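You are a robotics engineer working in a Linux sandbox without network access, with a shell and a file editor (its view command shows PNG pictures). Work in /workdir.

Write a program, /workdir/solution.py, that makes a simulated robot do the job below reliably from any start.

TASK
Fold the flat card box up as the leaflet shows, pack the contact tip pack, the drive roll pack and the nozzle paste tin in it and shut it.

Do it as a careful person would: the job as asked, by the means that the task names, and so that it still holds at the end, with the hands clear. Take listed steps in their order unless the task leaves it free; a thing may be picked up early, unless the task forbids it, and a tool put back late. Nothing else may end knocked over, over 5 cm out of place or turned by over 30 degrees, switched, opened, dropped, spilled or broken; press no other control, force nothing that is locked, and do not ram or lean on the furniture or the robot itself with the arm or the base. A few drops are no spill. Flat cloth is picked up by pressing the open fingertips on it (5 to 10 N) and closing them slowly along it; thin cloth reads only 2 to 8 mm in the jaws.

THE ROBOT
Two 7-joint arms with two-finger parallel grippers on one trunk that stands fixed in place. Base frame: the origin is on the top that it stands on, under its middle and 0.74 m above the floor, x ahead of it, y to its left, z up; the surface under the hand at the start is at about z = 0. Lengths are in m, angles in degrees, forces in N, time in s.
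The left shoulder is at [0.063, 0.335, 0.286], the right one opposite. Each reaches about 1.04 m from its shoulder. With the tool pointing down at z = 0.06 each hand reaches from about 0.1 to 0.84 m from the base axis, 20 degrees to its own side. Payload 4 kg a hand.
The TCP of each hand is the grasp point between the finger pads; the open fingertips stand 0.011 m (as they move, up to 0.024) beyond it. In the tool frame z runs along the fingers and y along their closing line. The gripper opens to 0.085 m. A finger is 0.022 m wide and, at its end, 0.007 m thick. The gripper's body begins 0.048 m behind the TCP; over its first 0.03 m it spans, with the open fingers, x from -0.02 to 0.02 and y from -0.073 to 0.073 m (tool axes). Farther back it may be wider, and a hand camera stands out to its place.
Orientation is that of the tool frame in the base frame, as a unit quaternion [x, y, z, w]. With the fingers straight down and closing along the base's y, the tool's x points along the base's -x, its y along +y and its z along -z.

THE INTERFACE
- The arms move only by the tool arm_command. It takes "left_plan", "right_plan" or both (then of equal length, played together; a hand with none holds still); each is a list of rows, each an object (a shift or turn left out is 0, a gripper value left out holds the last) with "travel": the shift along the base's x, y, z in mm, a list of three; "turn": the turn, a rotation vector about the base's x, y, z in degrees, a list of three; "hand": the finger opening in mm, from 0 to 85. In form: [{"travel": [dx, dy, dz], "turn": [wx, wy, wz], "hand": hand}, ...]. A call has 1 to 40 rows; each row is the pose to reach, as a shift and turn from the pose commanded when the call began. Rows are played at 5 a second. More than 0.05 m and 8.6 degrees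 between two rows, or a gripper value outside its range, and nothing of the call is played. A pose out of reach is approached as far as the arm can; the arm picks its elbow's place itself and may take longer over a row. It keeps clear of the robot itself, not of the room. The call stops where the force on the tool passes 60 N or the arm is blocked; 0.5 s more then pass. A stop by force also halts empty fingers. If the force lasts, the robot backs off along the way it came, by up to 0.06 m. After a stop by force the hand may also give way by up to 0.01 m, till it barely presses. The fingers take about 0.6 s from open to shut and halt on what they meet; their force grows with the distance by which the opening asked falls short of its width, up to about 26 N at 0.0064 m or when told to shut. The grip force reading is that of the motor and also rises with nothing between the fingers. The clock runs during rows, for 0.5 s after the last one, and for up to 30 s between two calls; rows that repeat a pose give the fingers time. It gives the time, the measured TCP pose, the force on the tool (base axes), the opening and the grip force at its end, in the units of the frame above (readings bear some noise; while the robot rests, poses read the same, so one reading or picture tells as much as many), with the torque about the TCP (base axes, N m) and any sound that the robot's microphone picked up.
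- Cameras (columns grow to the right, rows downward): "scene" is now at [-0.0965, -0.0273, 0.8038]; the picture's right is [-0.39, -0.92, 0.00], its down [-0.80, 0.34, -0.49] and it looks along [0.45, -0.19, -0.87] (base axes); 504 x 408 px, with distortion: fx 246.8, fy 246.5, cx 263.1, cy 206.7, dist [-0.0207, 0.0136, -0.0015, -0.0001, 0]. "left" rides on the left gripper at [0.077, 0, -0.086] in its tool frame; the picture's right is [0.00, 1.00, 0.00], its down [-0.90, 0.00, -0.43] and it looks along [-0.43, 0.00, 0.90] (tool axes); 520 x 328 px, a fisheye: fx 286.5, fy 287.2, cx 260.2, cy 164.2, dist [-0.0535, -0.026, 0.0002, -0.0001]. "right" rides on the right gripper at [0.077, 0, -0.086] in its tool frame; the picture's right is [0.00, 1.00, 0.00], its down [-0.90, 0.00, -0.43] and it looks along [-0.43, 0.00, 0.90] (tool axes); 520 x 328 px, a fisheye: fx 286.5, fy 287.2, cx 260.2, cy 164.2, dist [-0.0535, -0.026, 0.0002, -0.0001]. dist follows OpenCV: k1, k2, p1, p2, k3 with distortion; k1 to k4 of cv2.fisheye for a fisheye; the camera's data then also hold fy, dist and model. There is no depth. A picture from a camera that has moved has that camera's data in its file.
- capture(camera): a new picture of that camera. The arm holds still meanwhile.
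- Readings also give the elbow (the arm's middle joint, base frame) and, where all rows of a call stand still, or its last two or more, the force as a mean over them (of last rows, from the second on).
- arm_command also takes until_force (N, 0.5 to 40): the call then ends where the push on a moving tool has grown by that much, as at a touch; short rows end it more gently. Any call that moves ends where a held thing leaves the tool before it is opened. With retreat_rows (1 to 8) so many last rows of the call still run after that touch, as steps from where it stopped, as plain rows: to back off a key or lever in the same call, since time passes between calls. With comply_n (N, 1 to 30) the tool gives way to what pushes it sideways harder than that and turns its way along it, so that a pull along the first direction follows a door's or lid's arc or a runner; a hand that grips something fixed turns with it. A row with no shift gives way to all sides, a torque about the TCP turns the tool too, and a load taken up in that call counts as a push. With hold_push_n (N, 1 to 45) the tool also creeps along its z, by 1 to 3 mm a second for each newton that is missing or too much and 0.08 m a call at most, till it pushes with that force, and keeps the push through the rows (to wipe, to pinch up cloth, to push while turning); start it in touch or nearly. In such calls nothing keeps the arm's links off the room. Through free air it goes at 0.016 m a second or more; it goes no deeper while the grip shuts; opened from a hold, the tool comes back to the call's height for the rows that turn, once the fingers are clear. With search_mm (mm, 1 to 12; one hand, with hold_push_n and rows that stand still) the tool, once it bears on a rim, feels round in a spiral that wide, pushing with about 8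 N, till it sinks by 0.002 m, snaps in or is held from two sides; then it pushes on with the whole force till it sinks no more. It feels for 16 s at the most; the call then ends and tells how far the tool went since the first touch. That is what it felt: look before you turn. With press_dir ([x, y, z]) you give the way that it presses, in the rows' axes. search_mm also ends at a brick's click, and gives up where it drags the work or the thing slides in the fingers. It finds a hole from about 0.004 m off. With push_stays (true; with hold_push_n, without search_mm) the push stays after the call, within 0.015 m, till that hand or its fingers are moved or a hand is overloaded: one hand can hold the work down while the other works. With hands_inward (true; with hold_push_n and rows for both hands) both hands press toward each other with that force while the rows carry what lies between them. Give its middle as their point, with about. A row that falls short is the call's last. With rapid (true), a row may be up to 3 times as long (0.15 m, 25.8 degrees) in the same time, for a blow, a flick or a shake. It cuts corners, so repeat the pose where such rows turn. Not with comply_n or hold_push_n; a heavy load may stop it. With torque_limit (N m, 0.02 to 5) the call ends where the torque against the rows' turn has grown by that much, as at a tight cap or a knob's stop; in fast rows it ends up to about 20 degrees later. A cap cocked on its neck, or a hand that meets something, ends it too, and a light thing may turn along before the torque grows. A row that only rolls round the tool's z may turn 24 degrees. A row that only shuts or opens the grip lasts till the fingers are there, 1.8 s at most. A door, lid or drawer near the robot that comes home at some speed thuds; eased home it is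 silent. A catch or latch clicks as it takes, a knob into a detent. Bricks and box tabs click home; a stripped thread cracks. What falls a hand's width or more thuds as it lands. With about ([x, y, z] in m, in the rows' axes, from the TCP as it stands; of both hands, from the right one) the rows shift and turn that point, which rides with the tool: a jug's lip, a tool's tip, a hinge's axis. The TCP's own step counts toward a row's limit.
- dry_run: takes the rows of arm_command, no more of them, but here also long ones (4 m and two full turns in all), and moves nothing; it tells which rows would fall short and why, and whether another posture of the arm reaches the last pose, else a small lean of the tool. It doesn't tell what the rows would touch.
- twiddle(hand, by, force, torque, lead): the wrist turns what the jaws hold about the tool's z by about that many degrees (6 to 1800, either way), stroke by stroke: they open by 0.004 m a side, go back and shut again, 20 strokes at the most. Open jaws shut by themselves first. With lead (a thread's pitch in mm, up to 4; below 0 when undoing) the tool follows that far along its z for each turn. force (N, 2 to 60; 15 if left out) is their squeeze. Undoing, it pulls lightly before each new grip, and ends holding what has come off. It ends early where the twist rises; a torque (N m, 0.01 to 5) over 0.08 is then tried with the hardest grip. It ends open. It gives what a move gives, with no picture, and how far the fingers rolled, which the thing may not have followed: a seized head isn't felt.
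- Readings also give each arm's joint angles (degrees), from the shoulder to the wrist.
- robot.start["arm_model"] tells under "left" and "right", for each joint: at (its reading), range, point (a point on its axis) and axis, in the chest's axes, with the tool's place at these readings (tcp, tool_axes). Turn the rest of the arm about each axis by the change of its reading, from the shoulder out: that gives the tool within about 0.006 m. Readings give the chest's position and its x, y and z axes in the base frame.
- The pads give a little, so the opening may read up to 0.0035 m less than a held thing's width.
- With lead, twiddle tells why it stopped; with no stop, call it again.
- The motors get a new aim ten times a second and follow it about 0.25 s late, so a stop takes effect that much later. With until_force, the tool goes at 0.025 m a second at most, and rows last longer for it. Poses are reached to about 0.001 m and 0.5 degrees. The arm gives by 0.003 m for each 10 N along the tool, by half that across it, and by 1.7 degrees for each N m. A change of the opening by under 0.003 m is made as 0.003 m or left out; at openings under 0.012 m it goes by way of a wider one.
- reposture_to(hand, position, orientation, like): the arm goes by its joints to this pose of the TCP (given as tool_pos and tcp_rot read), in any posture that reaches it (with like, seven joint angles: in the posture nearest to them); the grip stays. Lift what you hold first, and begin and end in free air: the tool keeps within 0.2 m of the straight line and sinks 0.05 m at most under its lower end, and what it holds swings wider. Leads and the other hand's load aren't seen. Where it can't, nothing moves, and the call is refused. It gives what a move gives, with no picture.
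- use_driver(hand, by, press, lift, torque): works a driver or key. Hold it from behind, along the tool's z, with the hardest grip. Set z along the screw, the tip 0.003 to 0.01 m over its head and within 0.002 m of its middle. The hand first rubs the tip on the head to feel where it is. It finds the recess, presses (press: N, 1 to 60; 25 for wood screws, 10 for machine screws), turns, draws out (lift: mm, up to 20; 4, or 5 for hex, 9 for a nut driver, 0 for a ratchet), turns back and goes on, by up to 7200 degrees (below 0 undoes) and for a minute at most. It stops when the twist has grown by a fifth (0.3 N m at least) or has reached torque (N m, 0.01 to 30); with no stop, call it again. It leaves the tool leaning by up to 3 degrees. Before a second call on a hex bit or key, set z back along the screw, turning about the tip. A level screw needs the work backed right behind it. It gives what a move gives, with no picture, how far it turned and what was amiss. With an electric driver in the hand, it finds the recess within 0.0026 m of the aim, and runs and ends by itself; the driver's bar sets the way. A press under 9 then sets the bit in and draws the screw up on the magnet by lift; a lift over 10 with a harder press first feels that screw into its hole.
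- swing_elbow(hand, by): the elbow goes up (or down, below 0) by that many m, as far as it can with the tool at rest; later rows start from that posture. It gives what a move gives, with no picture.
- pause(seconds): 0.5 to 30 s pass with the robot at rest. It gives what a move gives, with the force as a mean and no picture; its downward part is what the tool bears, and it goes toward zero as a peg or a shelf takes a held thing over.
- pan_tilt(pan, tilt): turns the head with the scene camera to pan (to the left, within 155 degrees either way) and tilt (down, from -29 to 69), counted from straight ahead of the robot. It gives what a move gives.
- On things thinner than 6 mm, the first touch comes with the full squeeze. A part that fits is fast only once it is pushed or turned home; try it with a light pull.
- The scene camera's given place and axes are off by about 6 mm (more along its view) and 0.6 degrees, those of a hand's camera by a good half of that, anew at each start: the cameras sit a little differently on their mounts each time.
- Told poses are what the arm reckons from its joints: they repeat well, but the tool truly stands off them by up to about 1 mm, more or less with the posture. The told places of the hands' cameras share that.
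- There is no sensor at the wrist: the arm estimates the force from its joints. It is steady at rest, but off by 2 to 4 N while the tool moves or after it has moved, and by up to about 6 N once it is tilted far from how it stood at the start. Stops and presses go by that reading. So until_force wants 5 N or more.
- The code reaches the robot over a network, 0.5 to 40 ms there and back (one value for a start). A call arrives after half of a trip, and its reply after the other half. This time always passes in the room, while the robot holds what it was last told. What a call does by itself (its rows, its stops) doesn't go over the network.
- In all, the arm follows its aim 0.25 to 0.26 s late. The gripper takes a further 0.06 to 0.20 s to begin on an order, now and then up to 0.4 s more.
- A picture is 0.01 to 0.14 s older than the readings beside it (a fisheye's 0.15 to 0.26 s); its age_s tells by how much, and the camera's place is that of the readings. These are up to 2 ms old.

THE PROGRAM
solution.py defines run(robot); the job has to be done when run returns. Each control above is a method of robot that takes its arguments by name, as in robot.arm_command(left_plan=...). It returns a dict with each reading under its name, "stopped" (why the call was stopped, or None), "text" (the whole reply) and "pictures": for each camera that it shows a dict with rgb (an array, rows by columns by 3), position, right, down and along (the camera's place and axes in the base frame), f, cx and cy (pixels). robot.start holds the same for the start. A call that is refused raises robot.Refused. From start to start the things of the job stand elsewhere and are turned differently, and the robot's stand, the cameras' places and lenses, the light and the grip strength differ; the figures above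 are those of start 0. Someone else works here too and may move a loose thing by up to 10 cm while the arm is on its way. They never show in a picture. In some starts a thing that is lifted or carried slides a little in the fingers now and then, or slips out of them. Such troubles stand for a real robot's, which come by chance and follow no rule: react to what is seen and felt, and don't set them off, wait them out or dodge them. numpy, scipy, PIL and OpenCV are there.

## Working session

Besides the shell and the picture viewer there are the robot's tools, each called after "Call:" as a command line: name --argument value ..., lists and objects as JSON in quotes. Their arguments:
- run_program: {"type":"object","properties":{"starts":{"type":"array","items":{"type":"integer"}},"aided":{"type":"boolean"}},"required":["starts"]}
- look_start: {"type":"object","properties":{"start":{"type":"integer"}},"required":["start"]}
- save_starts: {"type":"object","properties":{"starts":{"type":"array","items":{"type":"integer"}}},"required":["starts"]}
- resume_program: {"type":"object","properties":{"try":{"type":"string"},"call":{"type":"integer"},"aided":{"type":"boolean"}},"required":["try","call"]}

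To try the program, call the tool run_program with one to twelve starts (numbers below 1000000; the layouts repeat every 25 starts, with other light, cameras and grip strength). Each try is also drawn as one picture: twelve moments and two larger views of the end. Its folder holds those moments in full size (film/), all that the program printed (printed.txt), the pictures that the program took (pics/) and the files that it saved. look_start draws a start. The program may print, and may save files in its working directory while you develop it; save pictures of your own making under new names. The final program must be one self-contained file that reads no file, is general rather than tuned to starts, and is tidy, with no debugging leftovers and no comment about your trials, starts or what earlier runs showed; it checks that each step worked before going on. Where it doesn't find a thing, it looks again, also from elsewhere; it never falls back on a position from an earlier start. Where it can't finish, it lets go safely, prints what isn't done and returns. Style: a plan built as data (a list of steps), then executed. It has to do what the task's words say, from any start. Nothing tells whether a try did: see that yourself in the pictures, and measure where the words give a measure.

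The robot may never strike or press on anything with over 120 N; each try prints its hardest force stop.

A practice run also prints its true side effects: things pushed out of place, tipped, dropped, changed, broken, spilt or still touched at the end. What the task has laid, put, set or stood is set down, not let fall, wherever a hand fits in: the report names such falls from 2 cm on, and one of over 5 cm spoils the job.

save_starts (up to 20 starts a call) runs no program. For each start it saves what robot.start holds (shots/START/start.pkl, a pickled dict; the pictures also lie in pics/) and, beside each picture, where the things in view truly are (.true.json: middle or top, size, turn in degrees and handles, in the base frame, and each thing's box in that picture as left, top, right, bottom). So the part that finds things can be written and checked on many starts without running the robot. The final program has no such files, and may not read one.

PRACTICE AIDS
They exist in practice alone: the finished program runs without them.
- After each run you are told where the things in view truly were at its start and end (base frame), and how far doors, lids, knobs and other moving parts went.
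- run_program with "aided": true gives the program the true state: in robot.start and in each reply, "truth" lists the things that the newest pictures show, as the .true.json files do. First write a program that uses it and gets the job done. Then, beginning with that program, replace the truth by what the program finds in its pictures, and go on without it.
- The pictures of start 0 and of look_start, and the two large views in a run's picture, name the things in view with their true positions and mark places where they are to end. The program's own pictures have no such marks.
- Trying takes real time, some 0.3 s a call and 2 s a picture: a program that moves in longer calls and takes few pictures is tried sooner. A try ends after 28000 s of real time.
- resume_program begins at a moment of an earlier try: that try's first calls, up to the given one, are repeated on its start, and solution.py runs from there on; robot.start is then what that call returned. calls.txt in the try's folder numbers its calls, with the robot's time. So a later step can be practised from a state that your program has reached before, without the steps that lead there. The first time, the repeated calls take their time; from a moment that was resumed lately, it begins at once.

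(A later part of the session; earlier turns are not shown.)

View /workdir/pics/sheet.png

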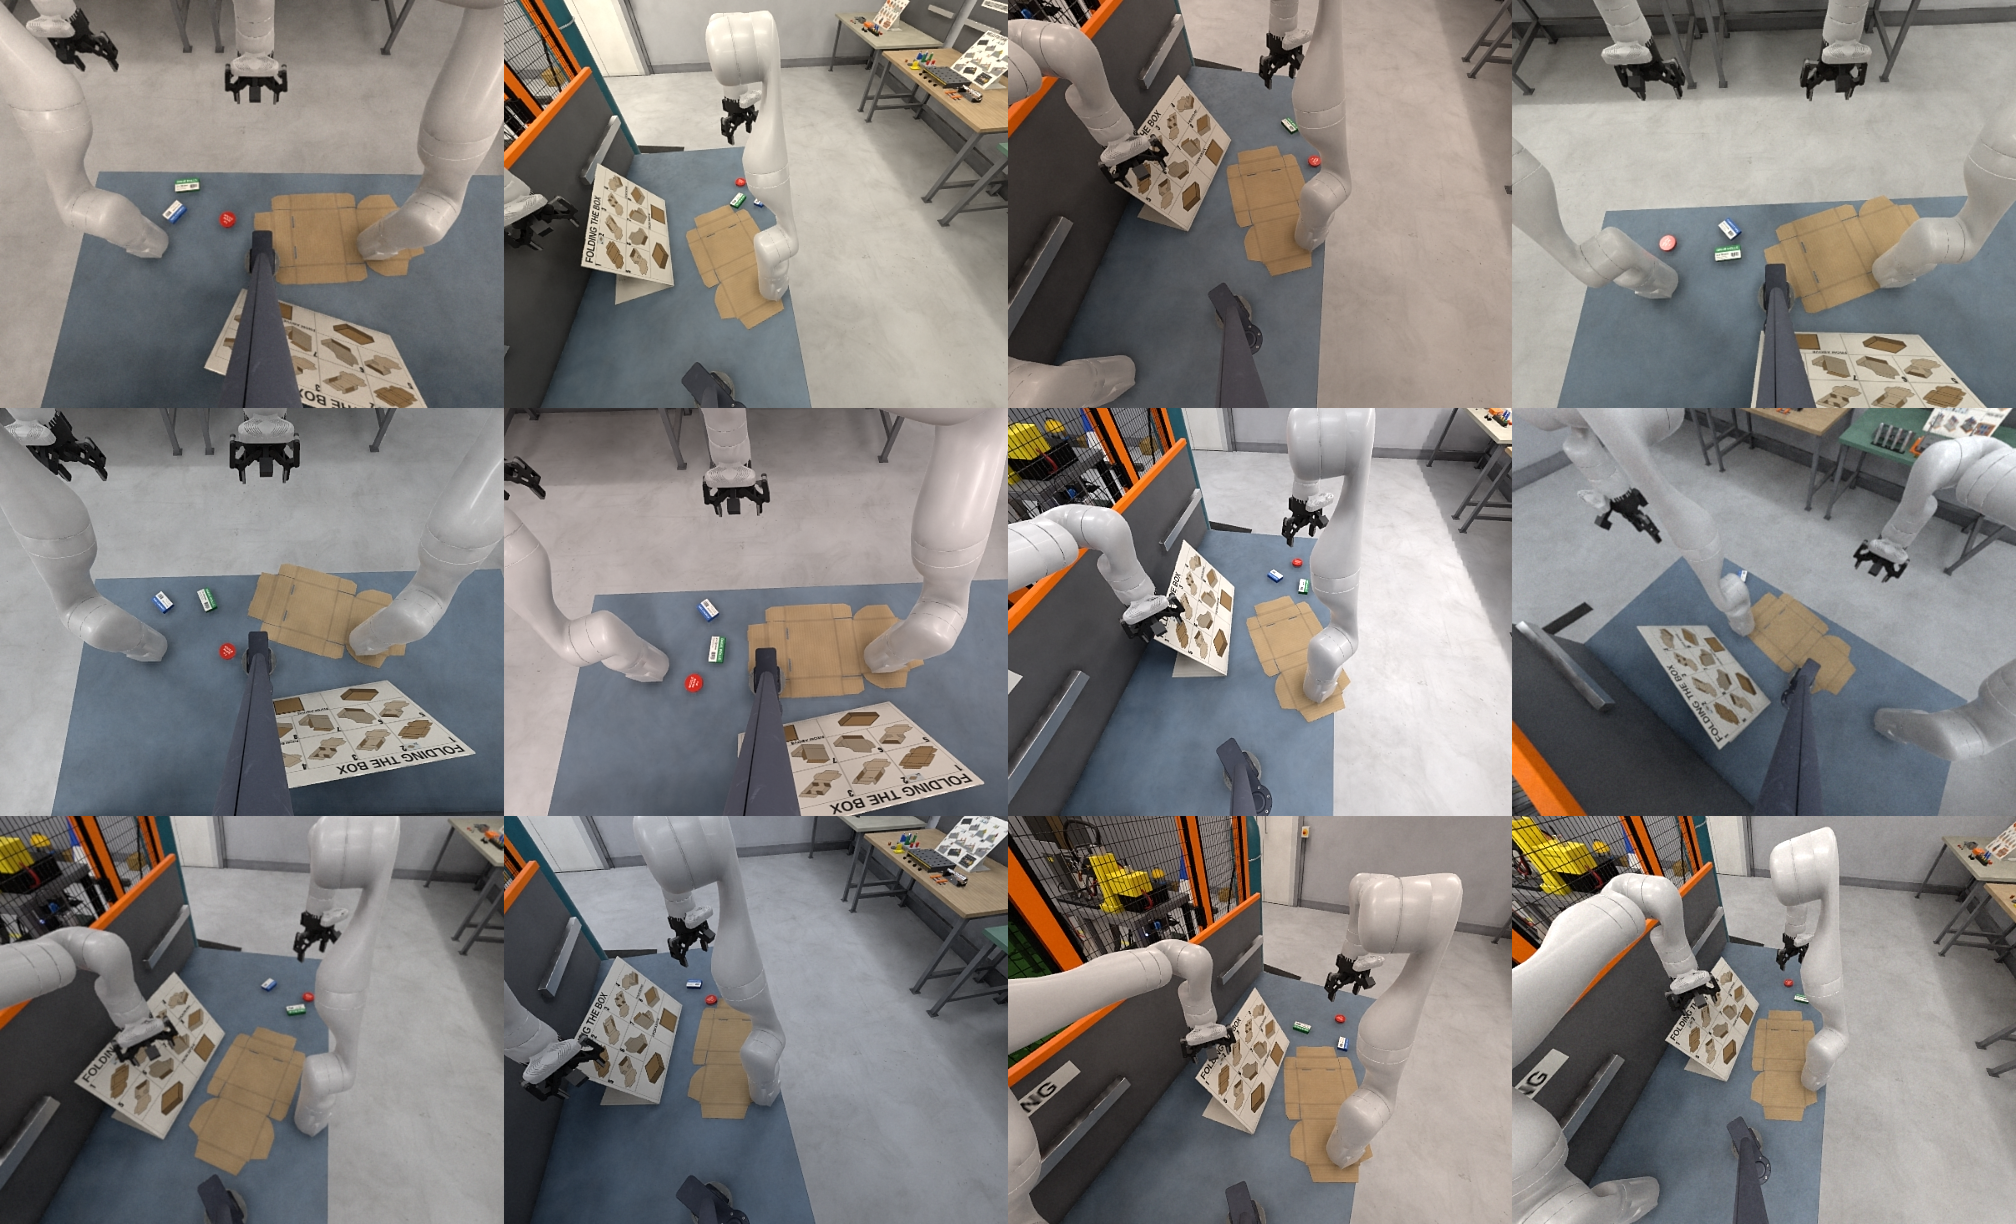

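```bash
mkdir -p /workdir/dev; cd /workdir; cat > dev/lib0.py <<'E'
import numpy as np, time, json
from scipy.spatial.transform import Rotation as Rot
from PIL import Image

def unit(v):
    v=np.asarray(v,float); return v/np.linalg.norm(v)
def frame(z,x):
    z=unit(z); x=np.asarray(x,float); x=unit(x-z*(x@z)); return np.column_stack([x,np.cross(z,x),z])
class Bot:
    def __init__(s,robot):
        s.r=robot; s.last=robot.start
        s.p={h:np.array(robot.start[h+'_tool_pos']) for h in('left','right')}
        s.R={h:Rot.from_quat(robot.start[h+'_tcp_rot']).as_matrix() for h in('left','right')}
    def move(s,h,p,R,hand=None,step=0.04,**kw):
        p=np.array(p,float)
        d=p-s.p[h]; w=Rot.from_matrix(R@s.R[h].T).as_rotvec()
        n=int(max(1,np.ceil(np.linalg.norm(d)/step),np.ceil(np.degrees(np.linalg.norm(w))/8)))
        rows=[dict(travel=list(map(float,d*1000*(i+1)/n)),turn=list(map(float,np.degrees(w)*(i+1)/n))) for i in range(n)]
        if hand is not None:
            for r in rows: r['hand']=hand
        o=s.r.arm_command(**{h+'_plan':rows},**kw)
        s.p[h]=p; s.R[h]=R; s.last=o
        return o
E
cat dev/lib0.py > solution.py; cat >> solution.py <<'E'
def run(robot):
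    b=Bot(robot)
    print(robot.start.keys())
    T={t['name']:t for t in robot.start['truth']} if isinstance(robot.start['truth'],list) else robot.start['truth']
    L=T['leaflet']; c=np.array(L['centre']); a=np.radians(L['yaw'])
    ex=np.array([np.cos(a),np.sin(a),0]); ey=np.array([-np.sin(a),np.cos(a),0]); ez=np.array([0,0,1.])
    tl=np.radians(25)
    z=np.sin(tl)*ey-np.cos(tl)*ez
    R=frame(z,-ey)
    al=R@np.array([-.43,0,.9])
    first=True
    for dx,dz,dist in [(0,0,.33),(-.11,.05,.2),(.11,.05,.2),(.11,-.04,.2),(-.11,-.04,.2)]:
        tgt=c+dx*ex+dz*(ez+0.5*ey)-0.03*ey
        cam=tgt-al*dist
        p=cam-R@np.array([.077,0,-.086])
        o=b.move('right',p,R)
        if first: print(o['text']); print(o.keys(), list(o['pictures']))
        first=False
        print(p,o['right_tool_pos'],o['stopped'])
        o=robot.capture(camera='right')
    B=T['flat card box']; c=np.array(B['centre']); a=np.radians(B['yaw'])
    ex=np.array([np.cos(a),np.sin(a),0]); ey=np.array([-np.sin(a),np.cos(a),0])
    b.move('right',b.p['right']+[0,0,.08],R)
    tl=np.radians(-20)
    R=frame(np.sin(tl)*ex-np.cos(tl)*ez,-ex)
    al=R@np.array([-.43,0,.9])
    for dy,dist in [(0.05,.42),(-.1,.25),(0.0,.25),(.1,.25)]:
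        cam=c+dy*ey-al*dist
        p=cam-R@np.array([.077,0,-.086])
        o=b.move('right',p,R)
        print(p,o['right_tool_pos'],o['stopped'])
        o=robot.capture(camera='right')
    print(o['text'])
    for t in o['truth']: print(t)
E
```

```text
(no output)
```

Call:
run_program --starts '[2]' --aided true

```text
start 2: the program ran to its end; ended at 15 s after 19 calls; force stops 0; side effects: none; picture: runs/004_start2/film.png
truly, at the start (base frame, m): flat card box middle [0.279, -0.358, 0.002], turned 55.0 degrees; contact tip pack middle [0.396, -0.56, 0.009], turned -160.0 degrees; flat card box inside top [0.277, -0.357, 0.003], turned 55.0 degrees; drive roll pack middle [0.522, -0.445, 0.009], turned 44.0 degrees; nozzle paste tin middle [0.575, -0.619, 0.01], turned 76.0 degrees; leaflet middle [0.506, -0.158, 0.133], turned -36.0 degrees; flat card box left front ear middle [0.297, -0.509, 0.002], turned to -0.0 degrees (shut 90.0, open 0.0); flat card box inner wall middle [0.411, -0.452, 0.002], turned to -0.0 degrees (shut 90.0, open 0.0); flat card box wall top middle [0.387, -0.435, 0.002], turned to -0.0 degrees (shut 90.0, open 0.0); flat card box front wall middle [0.363, -0.418, 0.002], turned to -0.0 degrees (shut 90.0, open 0.0); flat card box left side middle [0.213, -0.45, 0.002], turned to -0.0 degrees (shut 90.0, open 0.0); flat card box right back ear middle [0.261, -0.206, 0.002], turned to 0.0 degrees (shut 90.0, open 0.0); flat card box right side middle [0.344, -0.266, 0.002], turned to -0.0 degrees (shut 90.0, open 0.0); flat card box right front ear middle [0.428, -0.325, 0.002], turned to -0.0 degrees (shut 90.0, open 0.0); flat card box right lid wing middle [0.171, -0.156, 0.002], turned to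 0.0 degrees (shut 90.0, open 0.0); flat card box back wall middle [0.195, -0.298, 0.002], turned to -0.0 degrees (shut 90.0, open 0.0)
truly, at the end (base frame, m): flat card box middle [0.279, -0.358, 0.002], turned 55.0 degrees; contact tip pack middle [0.396, -0.56, 0.009], turned -160.0 degrees; flat card box inside top [0.277, -0.357, 0.003], turned 55.0 degrees; drive roll pack middle [0.522, -0.445, 0.009], turned 44.0 degrees; nozzle paste tin middle [0.575, -0.619, 0.01], turned 76.0 degrees; flat card box back wall middle [0.195, -0.298, 0.002], turned to -0.0 degrees (shut 90.0, open 0.0); flat card box right back ear middle [0.261, -0.206, 0.002], turned to 0.0 degrees (shut 90.0, open 0.0); flat card box lid middle [0.115, -0.241, 0.002], turned to 0.0 degrees (shut 90.0, open 0.0); flat card box left back ear middle [0.13, -0.391, 0.002], turned to 0.0 degrees (shut 90.0, open 0.0); flat card box right lid wing middle [0.171, -0.156, 0.002], turned to 0.0 degrees (shut 90.0, open 0.0); flat card box right side middle [0.344, -0.266, 0.002], turned to -0.0 degrees (shut 90.0, open 0.0); flat card box left lid wing middle [0.053, -0.323, 0.002], turned to 0.0 degrees (shut 90.0, open 0.0); flat card box left side middle [0.213, -0.45, 0.002], turned to -0.0 degrees (shut 90.0, open 0.0); flat card box lid flap middle [0.039, -0.187, 0.002], turned to 0.0 degrees (shut 90.0, open 0.0); flat card box front wall middle [0.363, -0.418, 0.002], turned to -0.0 degrees (shut 90.0, open 0.0); flat card box right front ear middle [0.428, -0.325, 0.002], turned to -0.0 degrees (shut 90.0, open 0.0)
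truly, parts that move: flat card box left front ear turns from 90 (shut) to 0 (open) degrees: -0 at the start, -0 to -0 on the way, -0 at the end; flat card box inner wall turns from 90 (shut) to 0 (open) degrees: -0 at the start, -0 to -0 on the way, -0 at the end; flat card box wall top turns from 90 (shut) to 0 (open) degrees: -0 at the start, -0 to -0 on the way, -0 at the end; flat card box front wall turns from 90 (shut) to 0 (open) degrees: -0 at the start, -0 to -0 on the way, -0 at the end; flat card box left side turns from 90 (shut) to 0 (open) degrees: -0 at the start, -0 to -0 on the way, -0 at the end; flat card box right back ear turns from 90 (shut) to 0 (open) degrees: 0 at the start, 0 to 0 on the way, 0 at the end; flat card box right side turns from 90 (shut) to 0 (open) degrees: -0 at the start, -0 to -0 on the way, -0 at the end; flat card box right front ear turns from 90 (shut) to 0 (open) degrees: -0 at the start, -0 to -0 on the way, -0 at the end
, 0.018], 'yaw': 44.0, 'tilt': 0, 'foot_top_z': [0.0, 0.018]}
{'name': 'nozzle paste tin', 'centre': [0.575, -0.619, 0.01], 'size': [0.05, 0.05, 0.019], 'yaw': 76.0, 'tilt': 0, 'foot_top_z': [0.0, 0.019]}
{'name': 'flat card box back wall', 'centre': [0.195, -0.298, 0.002], 'moves': 'turns', 'axis': [0.58, 0.82, 0.0], 'pivot': [0.216, -0.314, 0.002], 'now': -0.0, 'shut_open': [90.0, 0.0]}
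{'name': 'flat card box right back ear', 'centre': [0.261, -0.206, 0.002], 'handles': [[0.24, -0.197, 0.002]], 'moves': 'turns', 'axis': [0.58, 0.82, 0.0], 'pivot': [0.285, -0.223, 0.002], 'now': 0.0, 'shut_open': [90.0, 0.0]}
{'name': 'flat card box lid', 'centre': [0.115, -0.241, 0.002], 'moves': 'turns', 'axis': [0.58, 0.82, 0.0], 'pivot': [0.173, -0.283, 0.002], 'now': 0.0, 'shut_open': [90.0, 0.0]}
{'name': 'flat card box left back ear', 'centre': [0.13, -0.391, 0.002], 'handles': [[0.117, -0.369, 0.002]], 'moves': 'turns', 'axis': [0.58, 0.82, 0.0], 'pivot': [0.153, -0.408, 0.002], 'now': 0.0, 'shut_open': [90.0, 0.0]}
{'name': 'flat card box right lid wing', 'centre': [0.171, -0.156, 0.002], 'handles': [[0.171, -0.135, 0.002]], 'moves': 'turns', 'axis': [0.82, -0.58, 0.0], 'pivot': [0.162, -0.174, 0.002], 'now': 0.0, 'shut_open': [90.0, 0.0]}
{'name': 'flat card box right side', 'centre': [0.344, -0.266, 0.002], 'moves': 'turns', 'axis': [0.82, -0.58, 0.0], 'pivot': [0.329, -0.287, 0.002], 'now': -0.0, 'shut_open': [90.0, 0.0]}
{'name': 'flat card box left lid wing', 'centre': [0.053, -0.323, 0.002], 'handles': [[0.033, -0.329, 0.002]], 'moves': 'turns', 'axis': [-0.82, 0.58, 0.0], 'pivot': [0.067, -0.308, 0.002], 'now': 0.0, 'shut_open': [90.0, 0.0]}
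{'name': 'flat card box left side', 'centre': [0.213, -0.45, 0.002], 'moves': 'turns', 'axis': [-0.82, 0.58, 0.0], 'pivot': [0.229, -0.428, 0.002], 'now': -0.0, 'shut_open': [90.0, 0.0]}
{'name': 'flat card box lid flap', 'centre': [0.039, -0.187, 0.002], 'handles': [[0.026, -0.179, 0.002]], 'moves': 'turns', 'axis': [0.58, 0.82, 0.0], 'pivot': [0.056, -0.2, 0.002], 'now': 0.0, 'shut_open': [90.0, 0.0]}
{'name': 'flat card box front wall', 'centre': [0.363, -0.418, 0.002], 'moves': 'turns', 'axis': [-0.58, -0.82, 0.0], 'pivot': [0.341, -0.402, 0.002], 'now': -0.0, 'shut_open': [90.0, 0.0]}
{'name': 'flat card box right front ear', 'centre': [0.428, -0.325, 0.002], 'handles': [[0.444, -0.342, 0.002]], 'moves': 'turns', 'axis': [-0.58, -0.82, 0.0], 'pivot': [0.404, -0.308, 0.002], 'now': -0.0, 'shut_open': [90.0, 0.0]}
```

```bash
cd /workdir; ls runs/004_start2 runs/004_start2/pics; head -c 2500 runs/004_start2/printed.txt; cat runs/004_start2/calls.txt | cut -c1-200; python3 -c "
from PIL import Image
import glob
fs=sorted(glob.glob('runs/004_start2/pics/*right.png'))
print(fs)
"
```

```text
runs/004_start2:
calls.txt
film
film.png
pics
printed.txt
solution.py

runs/004_start2/pics:
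000_left.json
000_left.png
000_right.json
000_right.png
000_scene.json
000_scene.png
002_right.json
002_right.png
004_right.json
004_right.png
007_right.json
007_right.png
009_right.json
009_right.png
011_right.json
011_right.png
015_right.json
015_right.png
017_right.json
017_right.png
019_right.json
019_right.png
021_right.json
021_right.png
dict_keys(['stopped', 'text', 'clock', 'left_tool_pos', 'left_tcp_rot', 'left_contact_force', 'left_torque', 'left_gripper_width', 'left_finger_force', 'left_joint angles', 'left_elbow', 'right_tool_pos', 'right_tcp_rot', 'right_contact_force', 'right_torque', 'right_gripper_width', 'right_finger_force', 'right_joint angles', 'right_elbow', 'chest position', 'chest axes', 'head pan, tilt', 'truth', 'pictures', 'arm_model'])
clock: 2.3
left_tool_pos: [0.369, -0.0715, 0.3409]
left_tcp_rot: [0.0, 1.0, 0.0, 0.0]
left_contact_force: [-0.1, 0.0, 0.1]
left_torque: [0.0, -0.01, -0.03]
left_gripper_width: 0.0852
left_finger_force: 0.0
left_joint angles: [53.7, 27.2, 2.6, 64.5, -1.2, 88.4, 128.7]
left_elbow: [0.1781, 0.1781, 0.66]
right_tool_pos: [0.4008, -0.302, 0.2966]
right_tcp_rot: [-0.443, 0.87, 0.098, 0.195]
right_contact_force: [1.7, -2.0, 1.2]
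right_torque: [0.29, 0.17, 0.04]
right_gripper_width: 0.0852
right_finger_force: 0.1
right_joint angles: [-17.4, -1.7, -0.5, 116.1, -27.6, 59.8, -96.3]
right_elbow: [0.0469, -0.3311, 0.7062]
right joints allow a turn about the tool's z of: [70.0, -270.0]
chest position: [0.0, 0.0, 0.2857]
chest axes: [[1.0, 0.0, 0.0], [0.0, 1.0, 0.0], [0.0, 0.0, 1.0]]
head pan, tilt: [-35.4, 43.5]
dict_keys(['stopped', 'text', 'clock', 'left_tool_pos', 'left_tcp_rot', 'left_contact_force', 'left_torque', 'left_gripper_width', 'left_finger_force', 'left_joint angles', 'left_elbow', 'right_tool_pos', 'right_tcp_rot', 'right_contact_force', 'right_torque', 'right_gripper_width', 'right_finger_force', 'right_joint angles', 'right_elbow', "right joints allow a turn about the tool's z of", 'chest position', 'chest axes', 'head pan, tilt', 'truth', 'pictures']) []
[ 0.40137903 -0.30199841  0.29680302] [0.4008, -0.302, 0.2966] None
[ 0.38592435 -0.13612678  0.26438937] [0.3895, -0.1418, 0.2662] None
[ 0.56390809 -0.26543953  0.26438937] [0.564, -0.2659, 0.2639] None
[ 0.53745775 -0.3018453   0.17438937] [0.5366, -0.3018, 0.1745] None
[ 0.35947401 -0.17253254  0.17438937] [0.3588, -0.1727, 0.1741] None
[ 0.23948651 -0.32725878  0.31182353] [0.2397, -0.3279, 0.3121] None
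[ 0.37174443 -0.39989191  0.14304889] [0.3719, -0.4001, 0.1429] None
[ 0.28982922 -0.34253427  0.14304889] [0.2894, -0.3431, 0.1431] None
[ 0.20791402 -0.28517662  0.14304889] [0.2077, -0.2858, 0.143] None
taken
{'name': 'flat card box', 'centre': [0.279, -0.358, 0.002], 'size': [0.173, 0.153, 0.003], 'yaw': 55.0, 'tilt': 0, 'foot_top_z': [0.0, 0.003]}
{'name': 'contact tip pack1 2.3 s arm_command
2 2.3 s capture
3 3.8 s arm_command
4 3.9 s capture
5 5.6 s arm_command
6 5.6 s capture
7 6.7 s arm_command
8 6.7 s capture
9 8.4 s arm_command
10 8.4 s capture
11 9.6 s arm_command
12 11.3 s arm_command
13 11.3 s capture
14 13.0 s arm_command
15 13.0 s capture
16 14.1 s arm_command
17 14.1 s capture
18 15.4 s arm_command
19 15.4 s capture
['runs/004_start2/pics/000_right.png', 'runs/004_start2/pics/002_right.png', 'runs/004_start2/pics/004_right.png', 'runs/004_start2/pics/007_right.png', 'runs/004_start2/pics/009_right.png', 'runs/004_start2/pics/011_right.png', 'runs/004_start2/pics/015_right.png', 'runs/004_start2/pics/017_right.png', 'runs/004_start2/pics/019_right.png', 'runs/004_start2/pics/021_right.png']
```

```bash
cd /workdir; python3 -c "
from PIL import Image
import glob
fs=sorted(glob.glob('runs/004_start2/pics/*right.png'))[1:]
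W=Image.new('RGB',(1040*2,656*2))
for i,f in enumerate([fs[2],fs[1],fs[3],fs[4]][::1]):
    im=Image.open(f).rotate(180).resize((1040,656),Image.LANCZOS)
    W.paste(im,(1040*(1-i%2),656*(i//2)))
W.save('pics/leaf.png')
Image.open(fs[0]).rotate(180).resize((1560,984),Image.LANCZOS).save('pics/leaf0.png')
W=Image.new('RGB',(1040*2,656*2))
for i,f in enumerate(fs[5:9]):
    im=Image.open(f).rotate(180).resize((1040,656),Image.LANCZOS)
    W.paste(im,(1040*(i%2),656*(i//2)))
W.save('pics/blank.png')
"
```

```text
(no output)
```

View /workdir/pics/leaf.png

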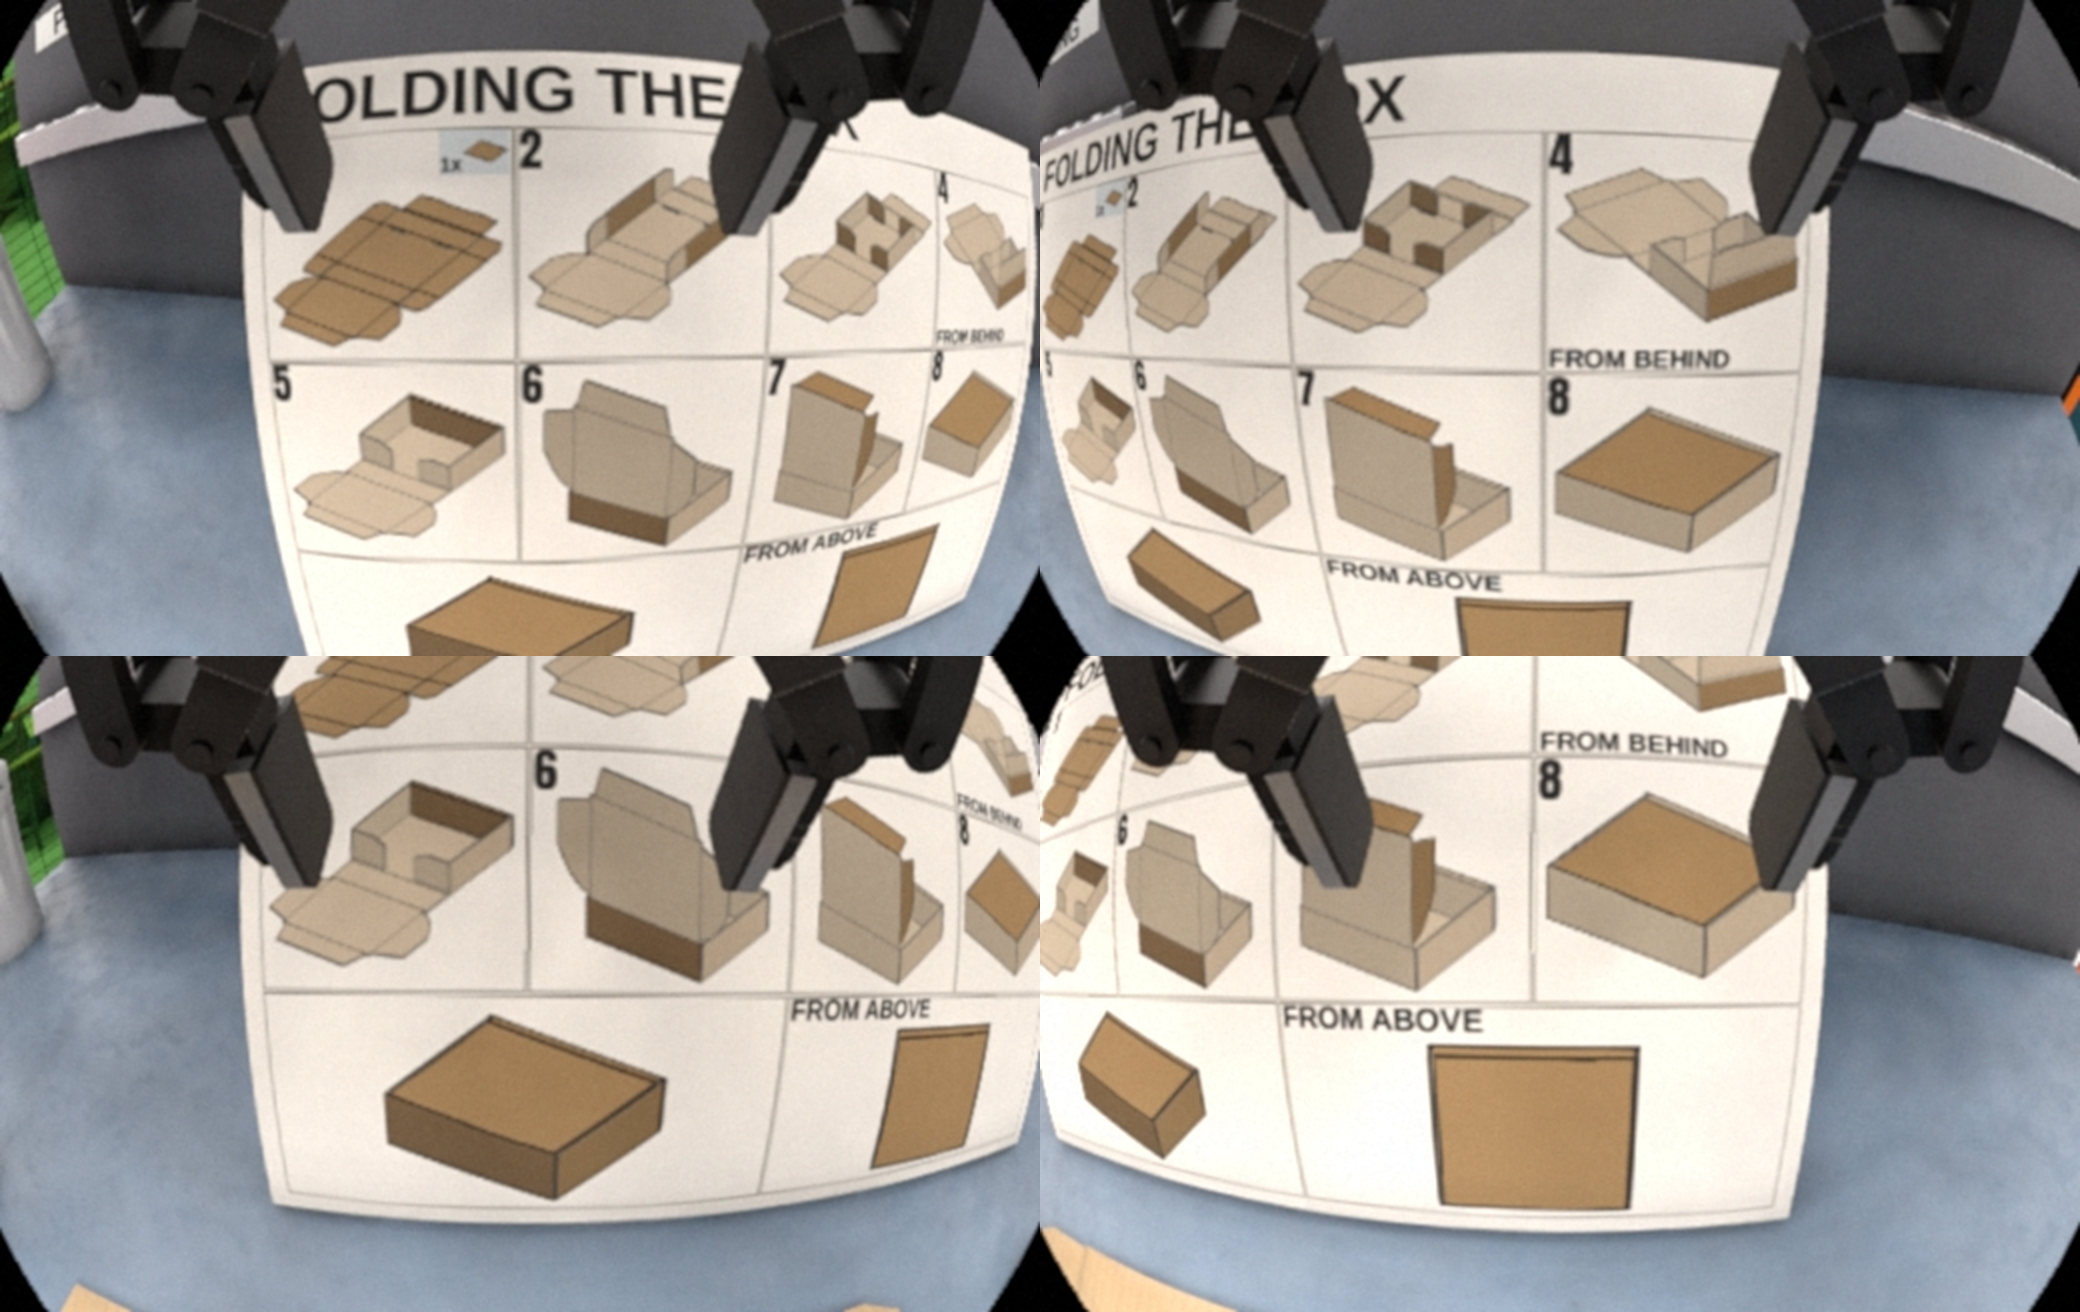

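View /workdir/pics/blank.png

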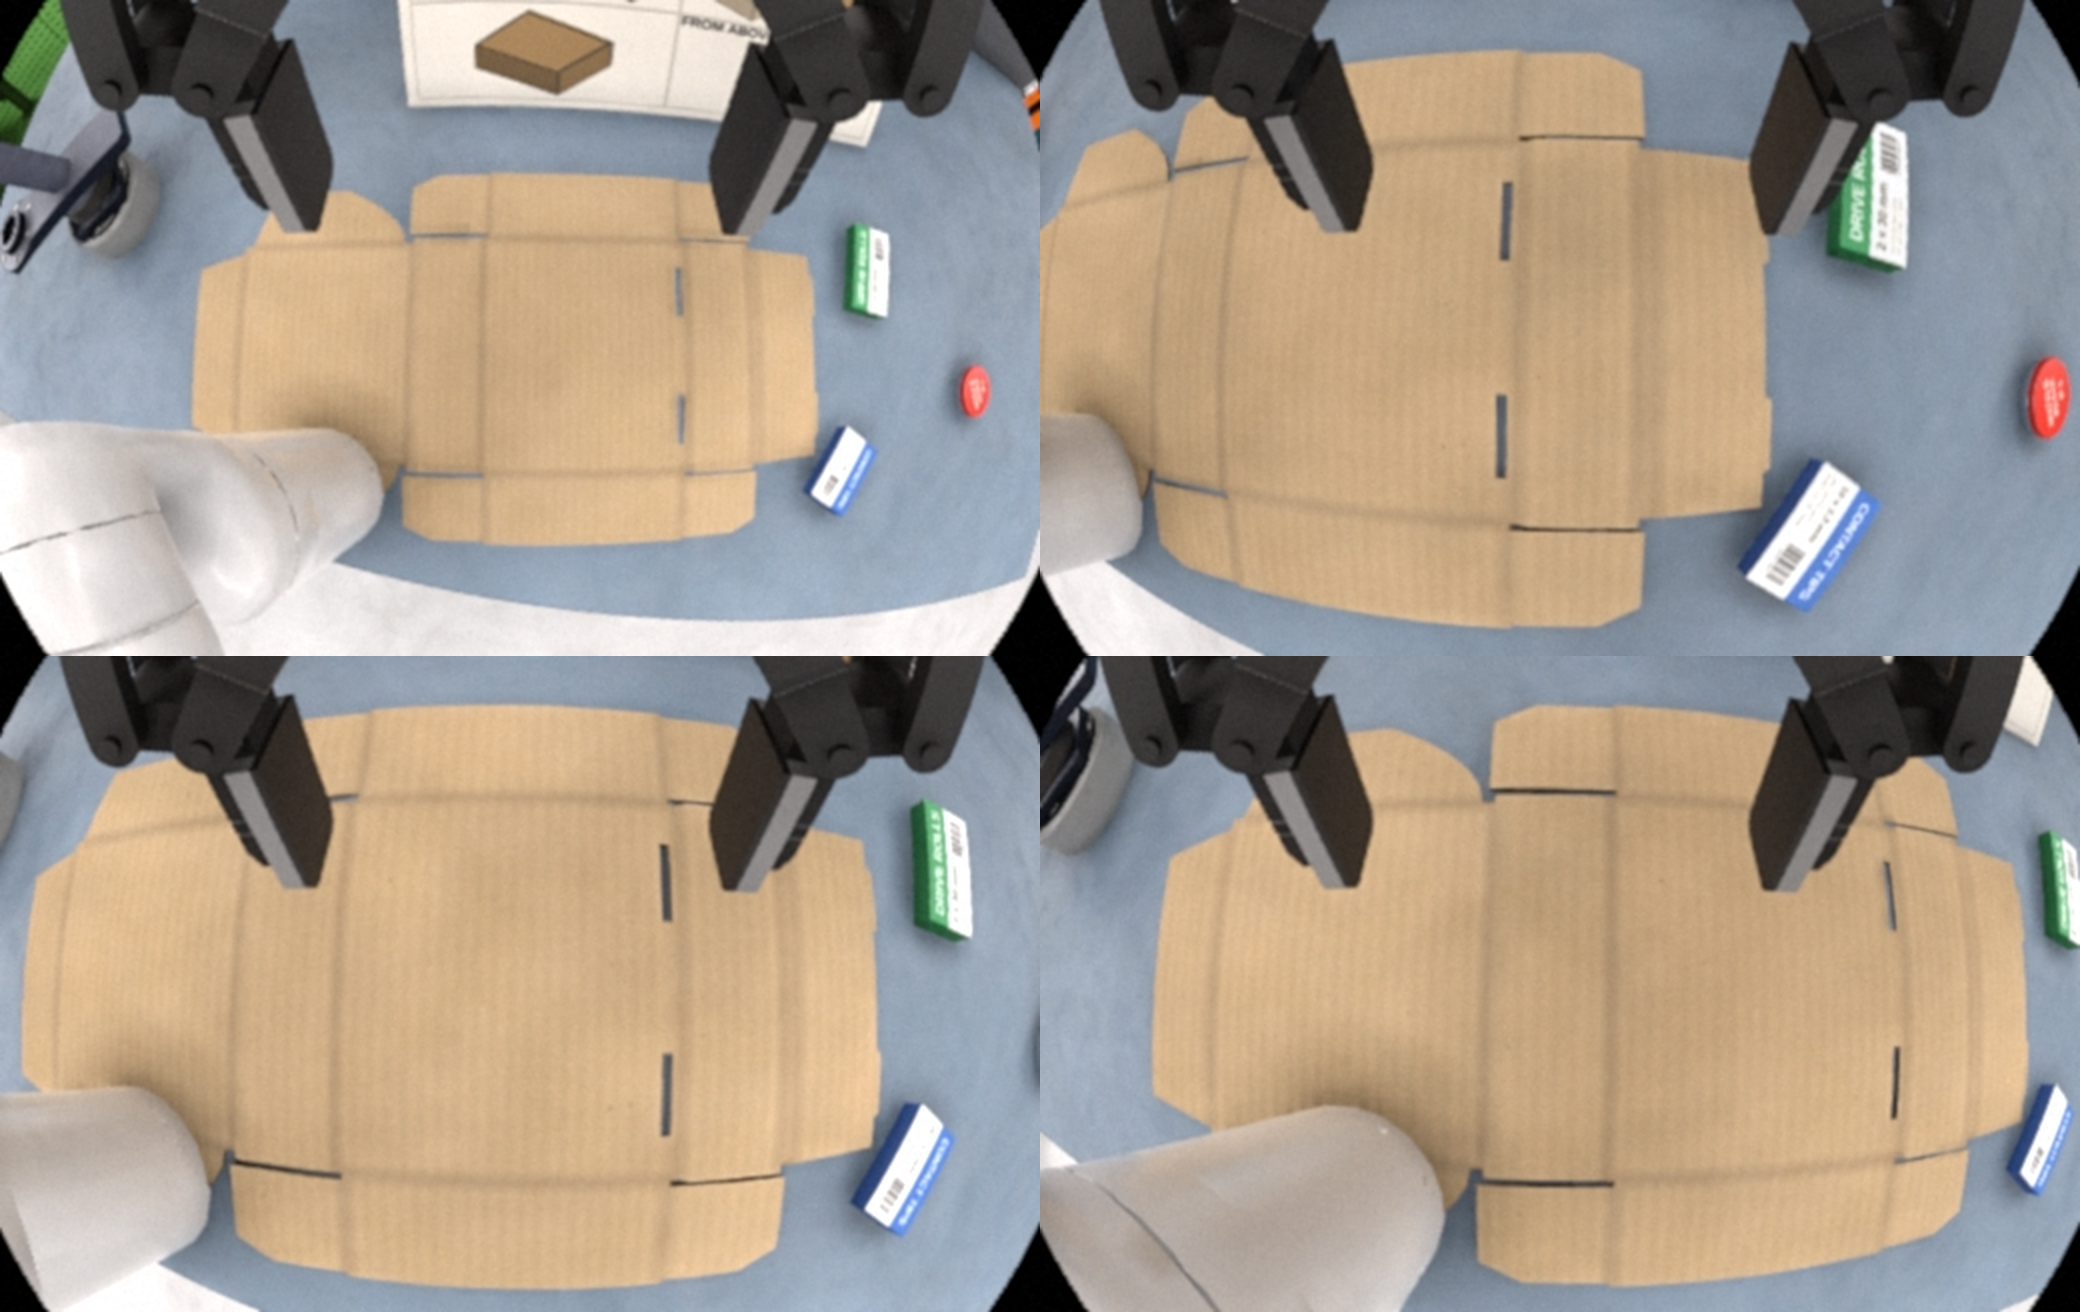

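```bash
cd /workdir; cat > dev/cam.py <<'E'
import numpy as np, json, cv2
from PIL import Image
def load(path):
    d=json.load(open(path[:-4]+'.json'))
    for k in('position','right','down','along','dist'): d[k]=np.array(d[k],float)
    d['rgb']=np.array(Image.open(path).convert('RGB'))
    return d
def project(c,P):
    P=np.asarray(P,float)-c['position']
    x,y,z=P@c['right'],P@c['down'],P@c['along']
    k=c['dist']
    if c['model']=='fisheye':
        r=np.hypot(x,y)+1e-12; t=np.arctan2(r,z); t2=t*t
        s=t*(1+t2*(k[0]+t2*(k[1]+t2*(k[2]+t2*k[3]))))/r
        u,v=x*s,y*s
        u=np.where(t<1.35,u,1e3)
    else:
        zz=np.maximum(z,1e-3); a,b=x/zz,y/zz; r2=a*a+b*b
        g=1+r2*(k[0]+r2*(k[1]+r2*k[4]))
        u=a*g+2*k[2]*a*b+k[3]*(r2+2*a*a); v=b*g+k[2]*(r2+2*b*b)+2*k[3]*a*b
    return np.stack([c['cx']+c['f']*u,c['cy']+c['fy']*v],-1)
def ortho(c,o,yaw,xr,yr,res,z):
    ex=np.array([np.cos(yaw),np.sin(yaw),0]); ey=np.array([-np.sin(yaw),np.cos(yaw),0])
    X,Y=np.meshgrid(np.arange(xr[0],xr[1],res),np.arange(yr[1],yr[0],-res))
    P=np.array([o[0],o[1],z])+X[...,None]*ex+Y[...,None]*ey
    uv=project(c,P).astype(np.float32)
    return cv2.remap(c['rgb'],uv[...,0],uv[...,1],cv2.INTER_CUBIC)
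E
python3 - <<'E'
import json,numpy as np,collections,sys
sys.path.insert(0,'/workdir/dev')
acc=collections.defaultdict(list)
for i in range(25):
    seen={}
    for c in ['scene','left','right']:
        for t in json.load(open(f'/workdir/shots/{i}/pics/000_{c}.true.json'))['things']:
            seen[t['name']]=t
    B=seen['flat card box']; c=np.array(B['centre'][:2]); a=np.radians(B['yaw'])
    R=np.array([[np.cos(a),np.sin(a)],[-np.sin(a),np.cos(a)]])
    for n,t in seen.items():
        if 'pivot' in t:
            acc[n].append(np.r_[R@(t['centre'][:2]-c),R@(t['pivot'][:2]-c),R@t['axis'][:2]/1000,R@(t.get('handles',[t['centre']])[0][:2]-c)]*1000)
    if 'leaflet' in seen: print(i,'leaf in box frame',np.round(R@(seen['leaflet']['centre'][:2]-c),3),seen['leaflet']['yaw']-B['yaw'], 'shoulders',np.round(R@([.06,.33]-c),2),np.round(R@([.06,-.33]-c),2))
    else: print(i,'shoulders',np.round(R@([.06,.33]-c),2),np.round(R@([.06,-.33]-c),2), 'mast',np.round(R@(-c),2))
np.set_printoptions(precision=1,suppress=True,linewidth=150)
for n,v in acc.items(): print(f'{n[14:]:18s}',len(v),np.mean(v,0))
from cam import *
ims=[]
for f in ['017','019','021']:
    c=load(f'/workdir/runs/004_start2/pics/{f}_right.png')
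    im=ortho(c,[.279,-.358],np.radians(55),(-.16,.16),(-.21,.34),0.0005,0.003).copy()
    for x in range(-150,151,50):
        cv2.line(im,(int((x+160)*2),0),(int((x+160)*2),12),(255,0,0)); cv2.putText(im,str(x),(int((x+160)*2)-10,25),0,.4,(255,0,0))
    for y in range(-200,340,50):
        cv2.line(im,(0,int((340-y)*2)),(12,int((340-y)*2)),(255,0,0)); cv2.putText(im,str(y),(14,int((340-y)*2)+4),0,.4,(255,0,0))
    ims.append(im)
Image.fromarray(np.hstack(ims)).save('/workdir/pics/ortho.png')
E
```

```text
0 leaf in box frame [0.238 0.01 ] -93.0 shoulders [0.29 0.47] [-0.17  0.  ]
1 shoulders [ 0.12 -0.17] [0.06 0.49] mast [0.15 0.16]
2 leaf in box frame [ 0.294 -0.071] -91.0 shoulders [0.44 0.57] [-0.1  0.2]
3 leaf in box frame [ 0.292 -0.139] -105.0 shoulders [0.38 0.47] [-0.15  0.08]
4 leaf in box frame [ 0.265 -0.069] -113.0 shoulders [0.47 0.5 ] [-0.13  0.22]
5 leaf in box frame [0.332 0.008] -107.0 shoulders [0.47 0.62] [-0.06  0.22]
6 leaf in box frame [0.254 0.279] -80.0 shoulders [-0.   0.8] [-0.19  0.17]
7 leaf in box frame [0.373 0.158] -60.0 shoulders [0.15 0.76] [-0.16  0.18]
8 leaf in box frame [ 0.275 -0.122] -115.0 shoulders [0.54 0.46] [-0.07  0.21]
9 shoulders [ 0.08 -0.4 ] [0.15 0.26] mast [ 0.18 -0.08]
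10 leaf in box frame [ 0.263 -0.198] -136.0 shoulders [0.6  0.44] [-0.02  0.22]
11 leaf in box frame [0.305 0.129] -64.0 shoulders [0.04 0.77] [-0.17  0.15]
12 leaf in box frame [0.344 0.091] -86.0 shoulders [0.26 0.67] [-0.16  0.15]
13 shoulders [-0.  -0.5] [0.03 0.16] mast [ 0.08 -0.17]
14 leaf in box frame [ 0.296 -0.153] -99.0 shoulders [0.53 0.5 ] [-0.07  0.23]
15 leaf in box frame [ 0.281 -0.123] -120.0 shoulders [0.52 0.47] [-0.09  0.22]
16 shoulders [-0.09 -0.5 ] [0.1  0.14] mast [ 0.07 -0.2 ]
17 shoulders [ 0.26 -0.44] [0.06 0.19] mast [ 0.22 -0.11]
18 shoulders [ 0.03 -0.47] [0.04 0.19] mast [ 0.09 -0.14]
19 leaf in box frame [ 0.289 -0.151] -109.0 shoulders [0.63 0.41] [-0.01  0.23]
20 shoulders [ 0.11 -0.15] [0.01 0.51] mast [0.12 0.19]
21 leaf in box frame [0.273 0.107] -88.0 shoulders [0.14 0.65] [-0.21  0.09]
22 leaf in box frame [0.316 0.075] -87.0 shoulders [0.21 0.79] [-0.13  0.23]
23 leaf in box frame [ 0.269 -0.043] -109.0 shoulders [0.57 0.49] [-0.03  0.23]
24 leaf in box frame [ 0.276 -0.041] -103.0 shoulders [0.42 0.55] [-0.11  0.16]
inner wall         23 [  -0.  -162.7    0.1 -136.6   -1.    -0.     0.  -180.8]
wall top           23 [  -0.1 -133.2   -0.  -129.6   -1.    -0.    -0.1 -133.2]
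left front ear     25 [-113.  -102.5 -113.7  -73.3   -1.    -0.  -102.5 -125.3]
front wall         24 [  -0.1 -103.3   -0.1  -76.6   -1.    -0.    -0.1 -103.3]
right front ear    19 [ 112.9 -102.5  113.7  -73.3   -1.     0.   108.7 -125.3]
right side         19 [113.    0.1  86.5   0.    0.   -1.  113.    0.1]
left back ear      11 [-113.   102.5 -113.7   73.4    1.     0.  -102.4  125.3]
left side          22 [-113.2    0.   -86.5   -0.     0.     1.  -113.2    0. ]
left lid wing      4 [-102.4  204.4  -82.4  201.6   -0.     1.  -119.   216.8]
back wall          17 [ -0.1 103.2  -0.1  76.7   1.    0.   -0.1 103.2]
lid                5 [ -0.8 201.4  -0.6 129.4   1.    0.   -0.8 201.4]
lid flap           3 [ -1.4 294.6  -1.  272.9   1.    0.   -1.4 309.7]
right back ear     16 [112.8 102.5 113.5  73.3   1.    0.  108.5 125.4]
right lid wing     10 [101.9 204.6  81.7 201.4   0.   -1.  118.6 217.3]
```

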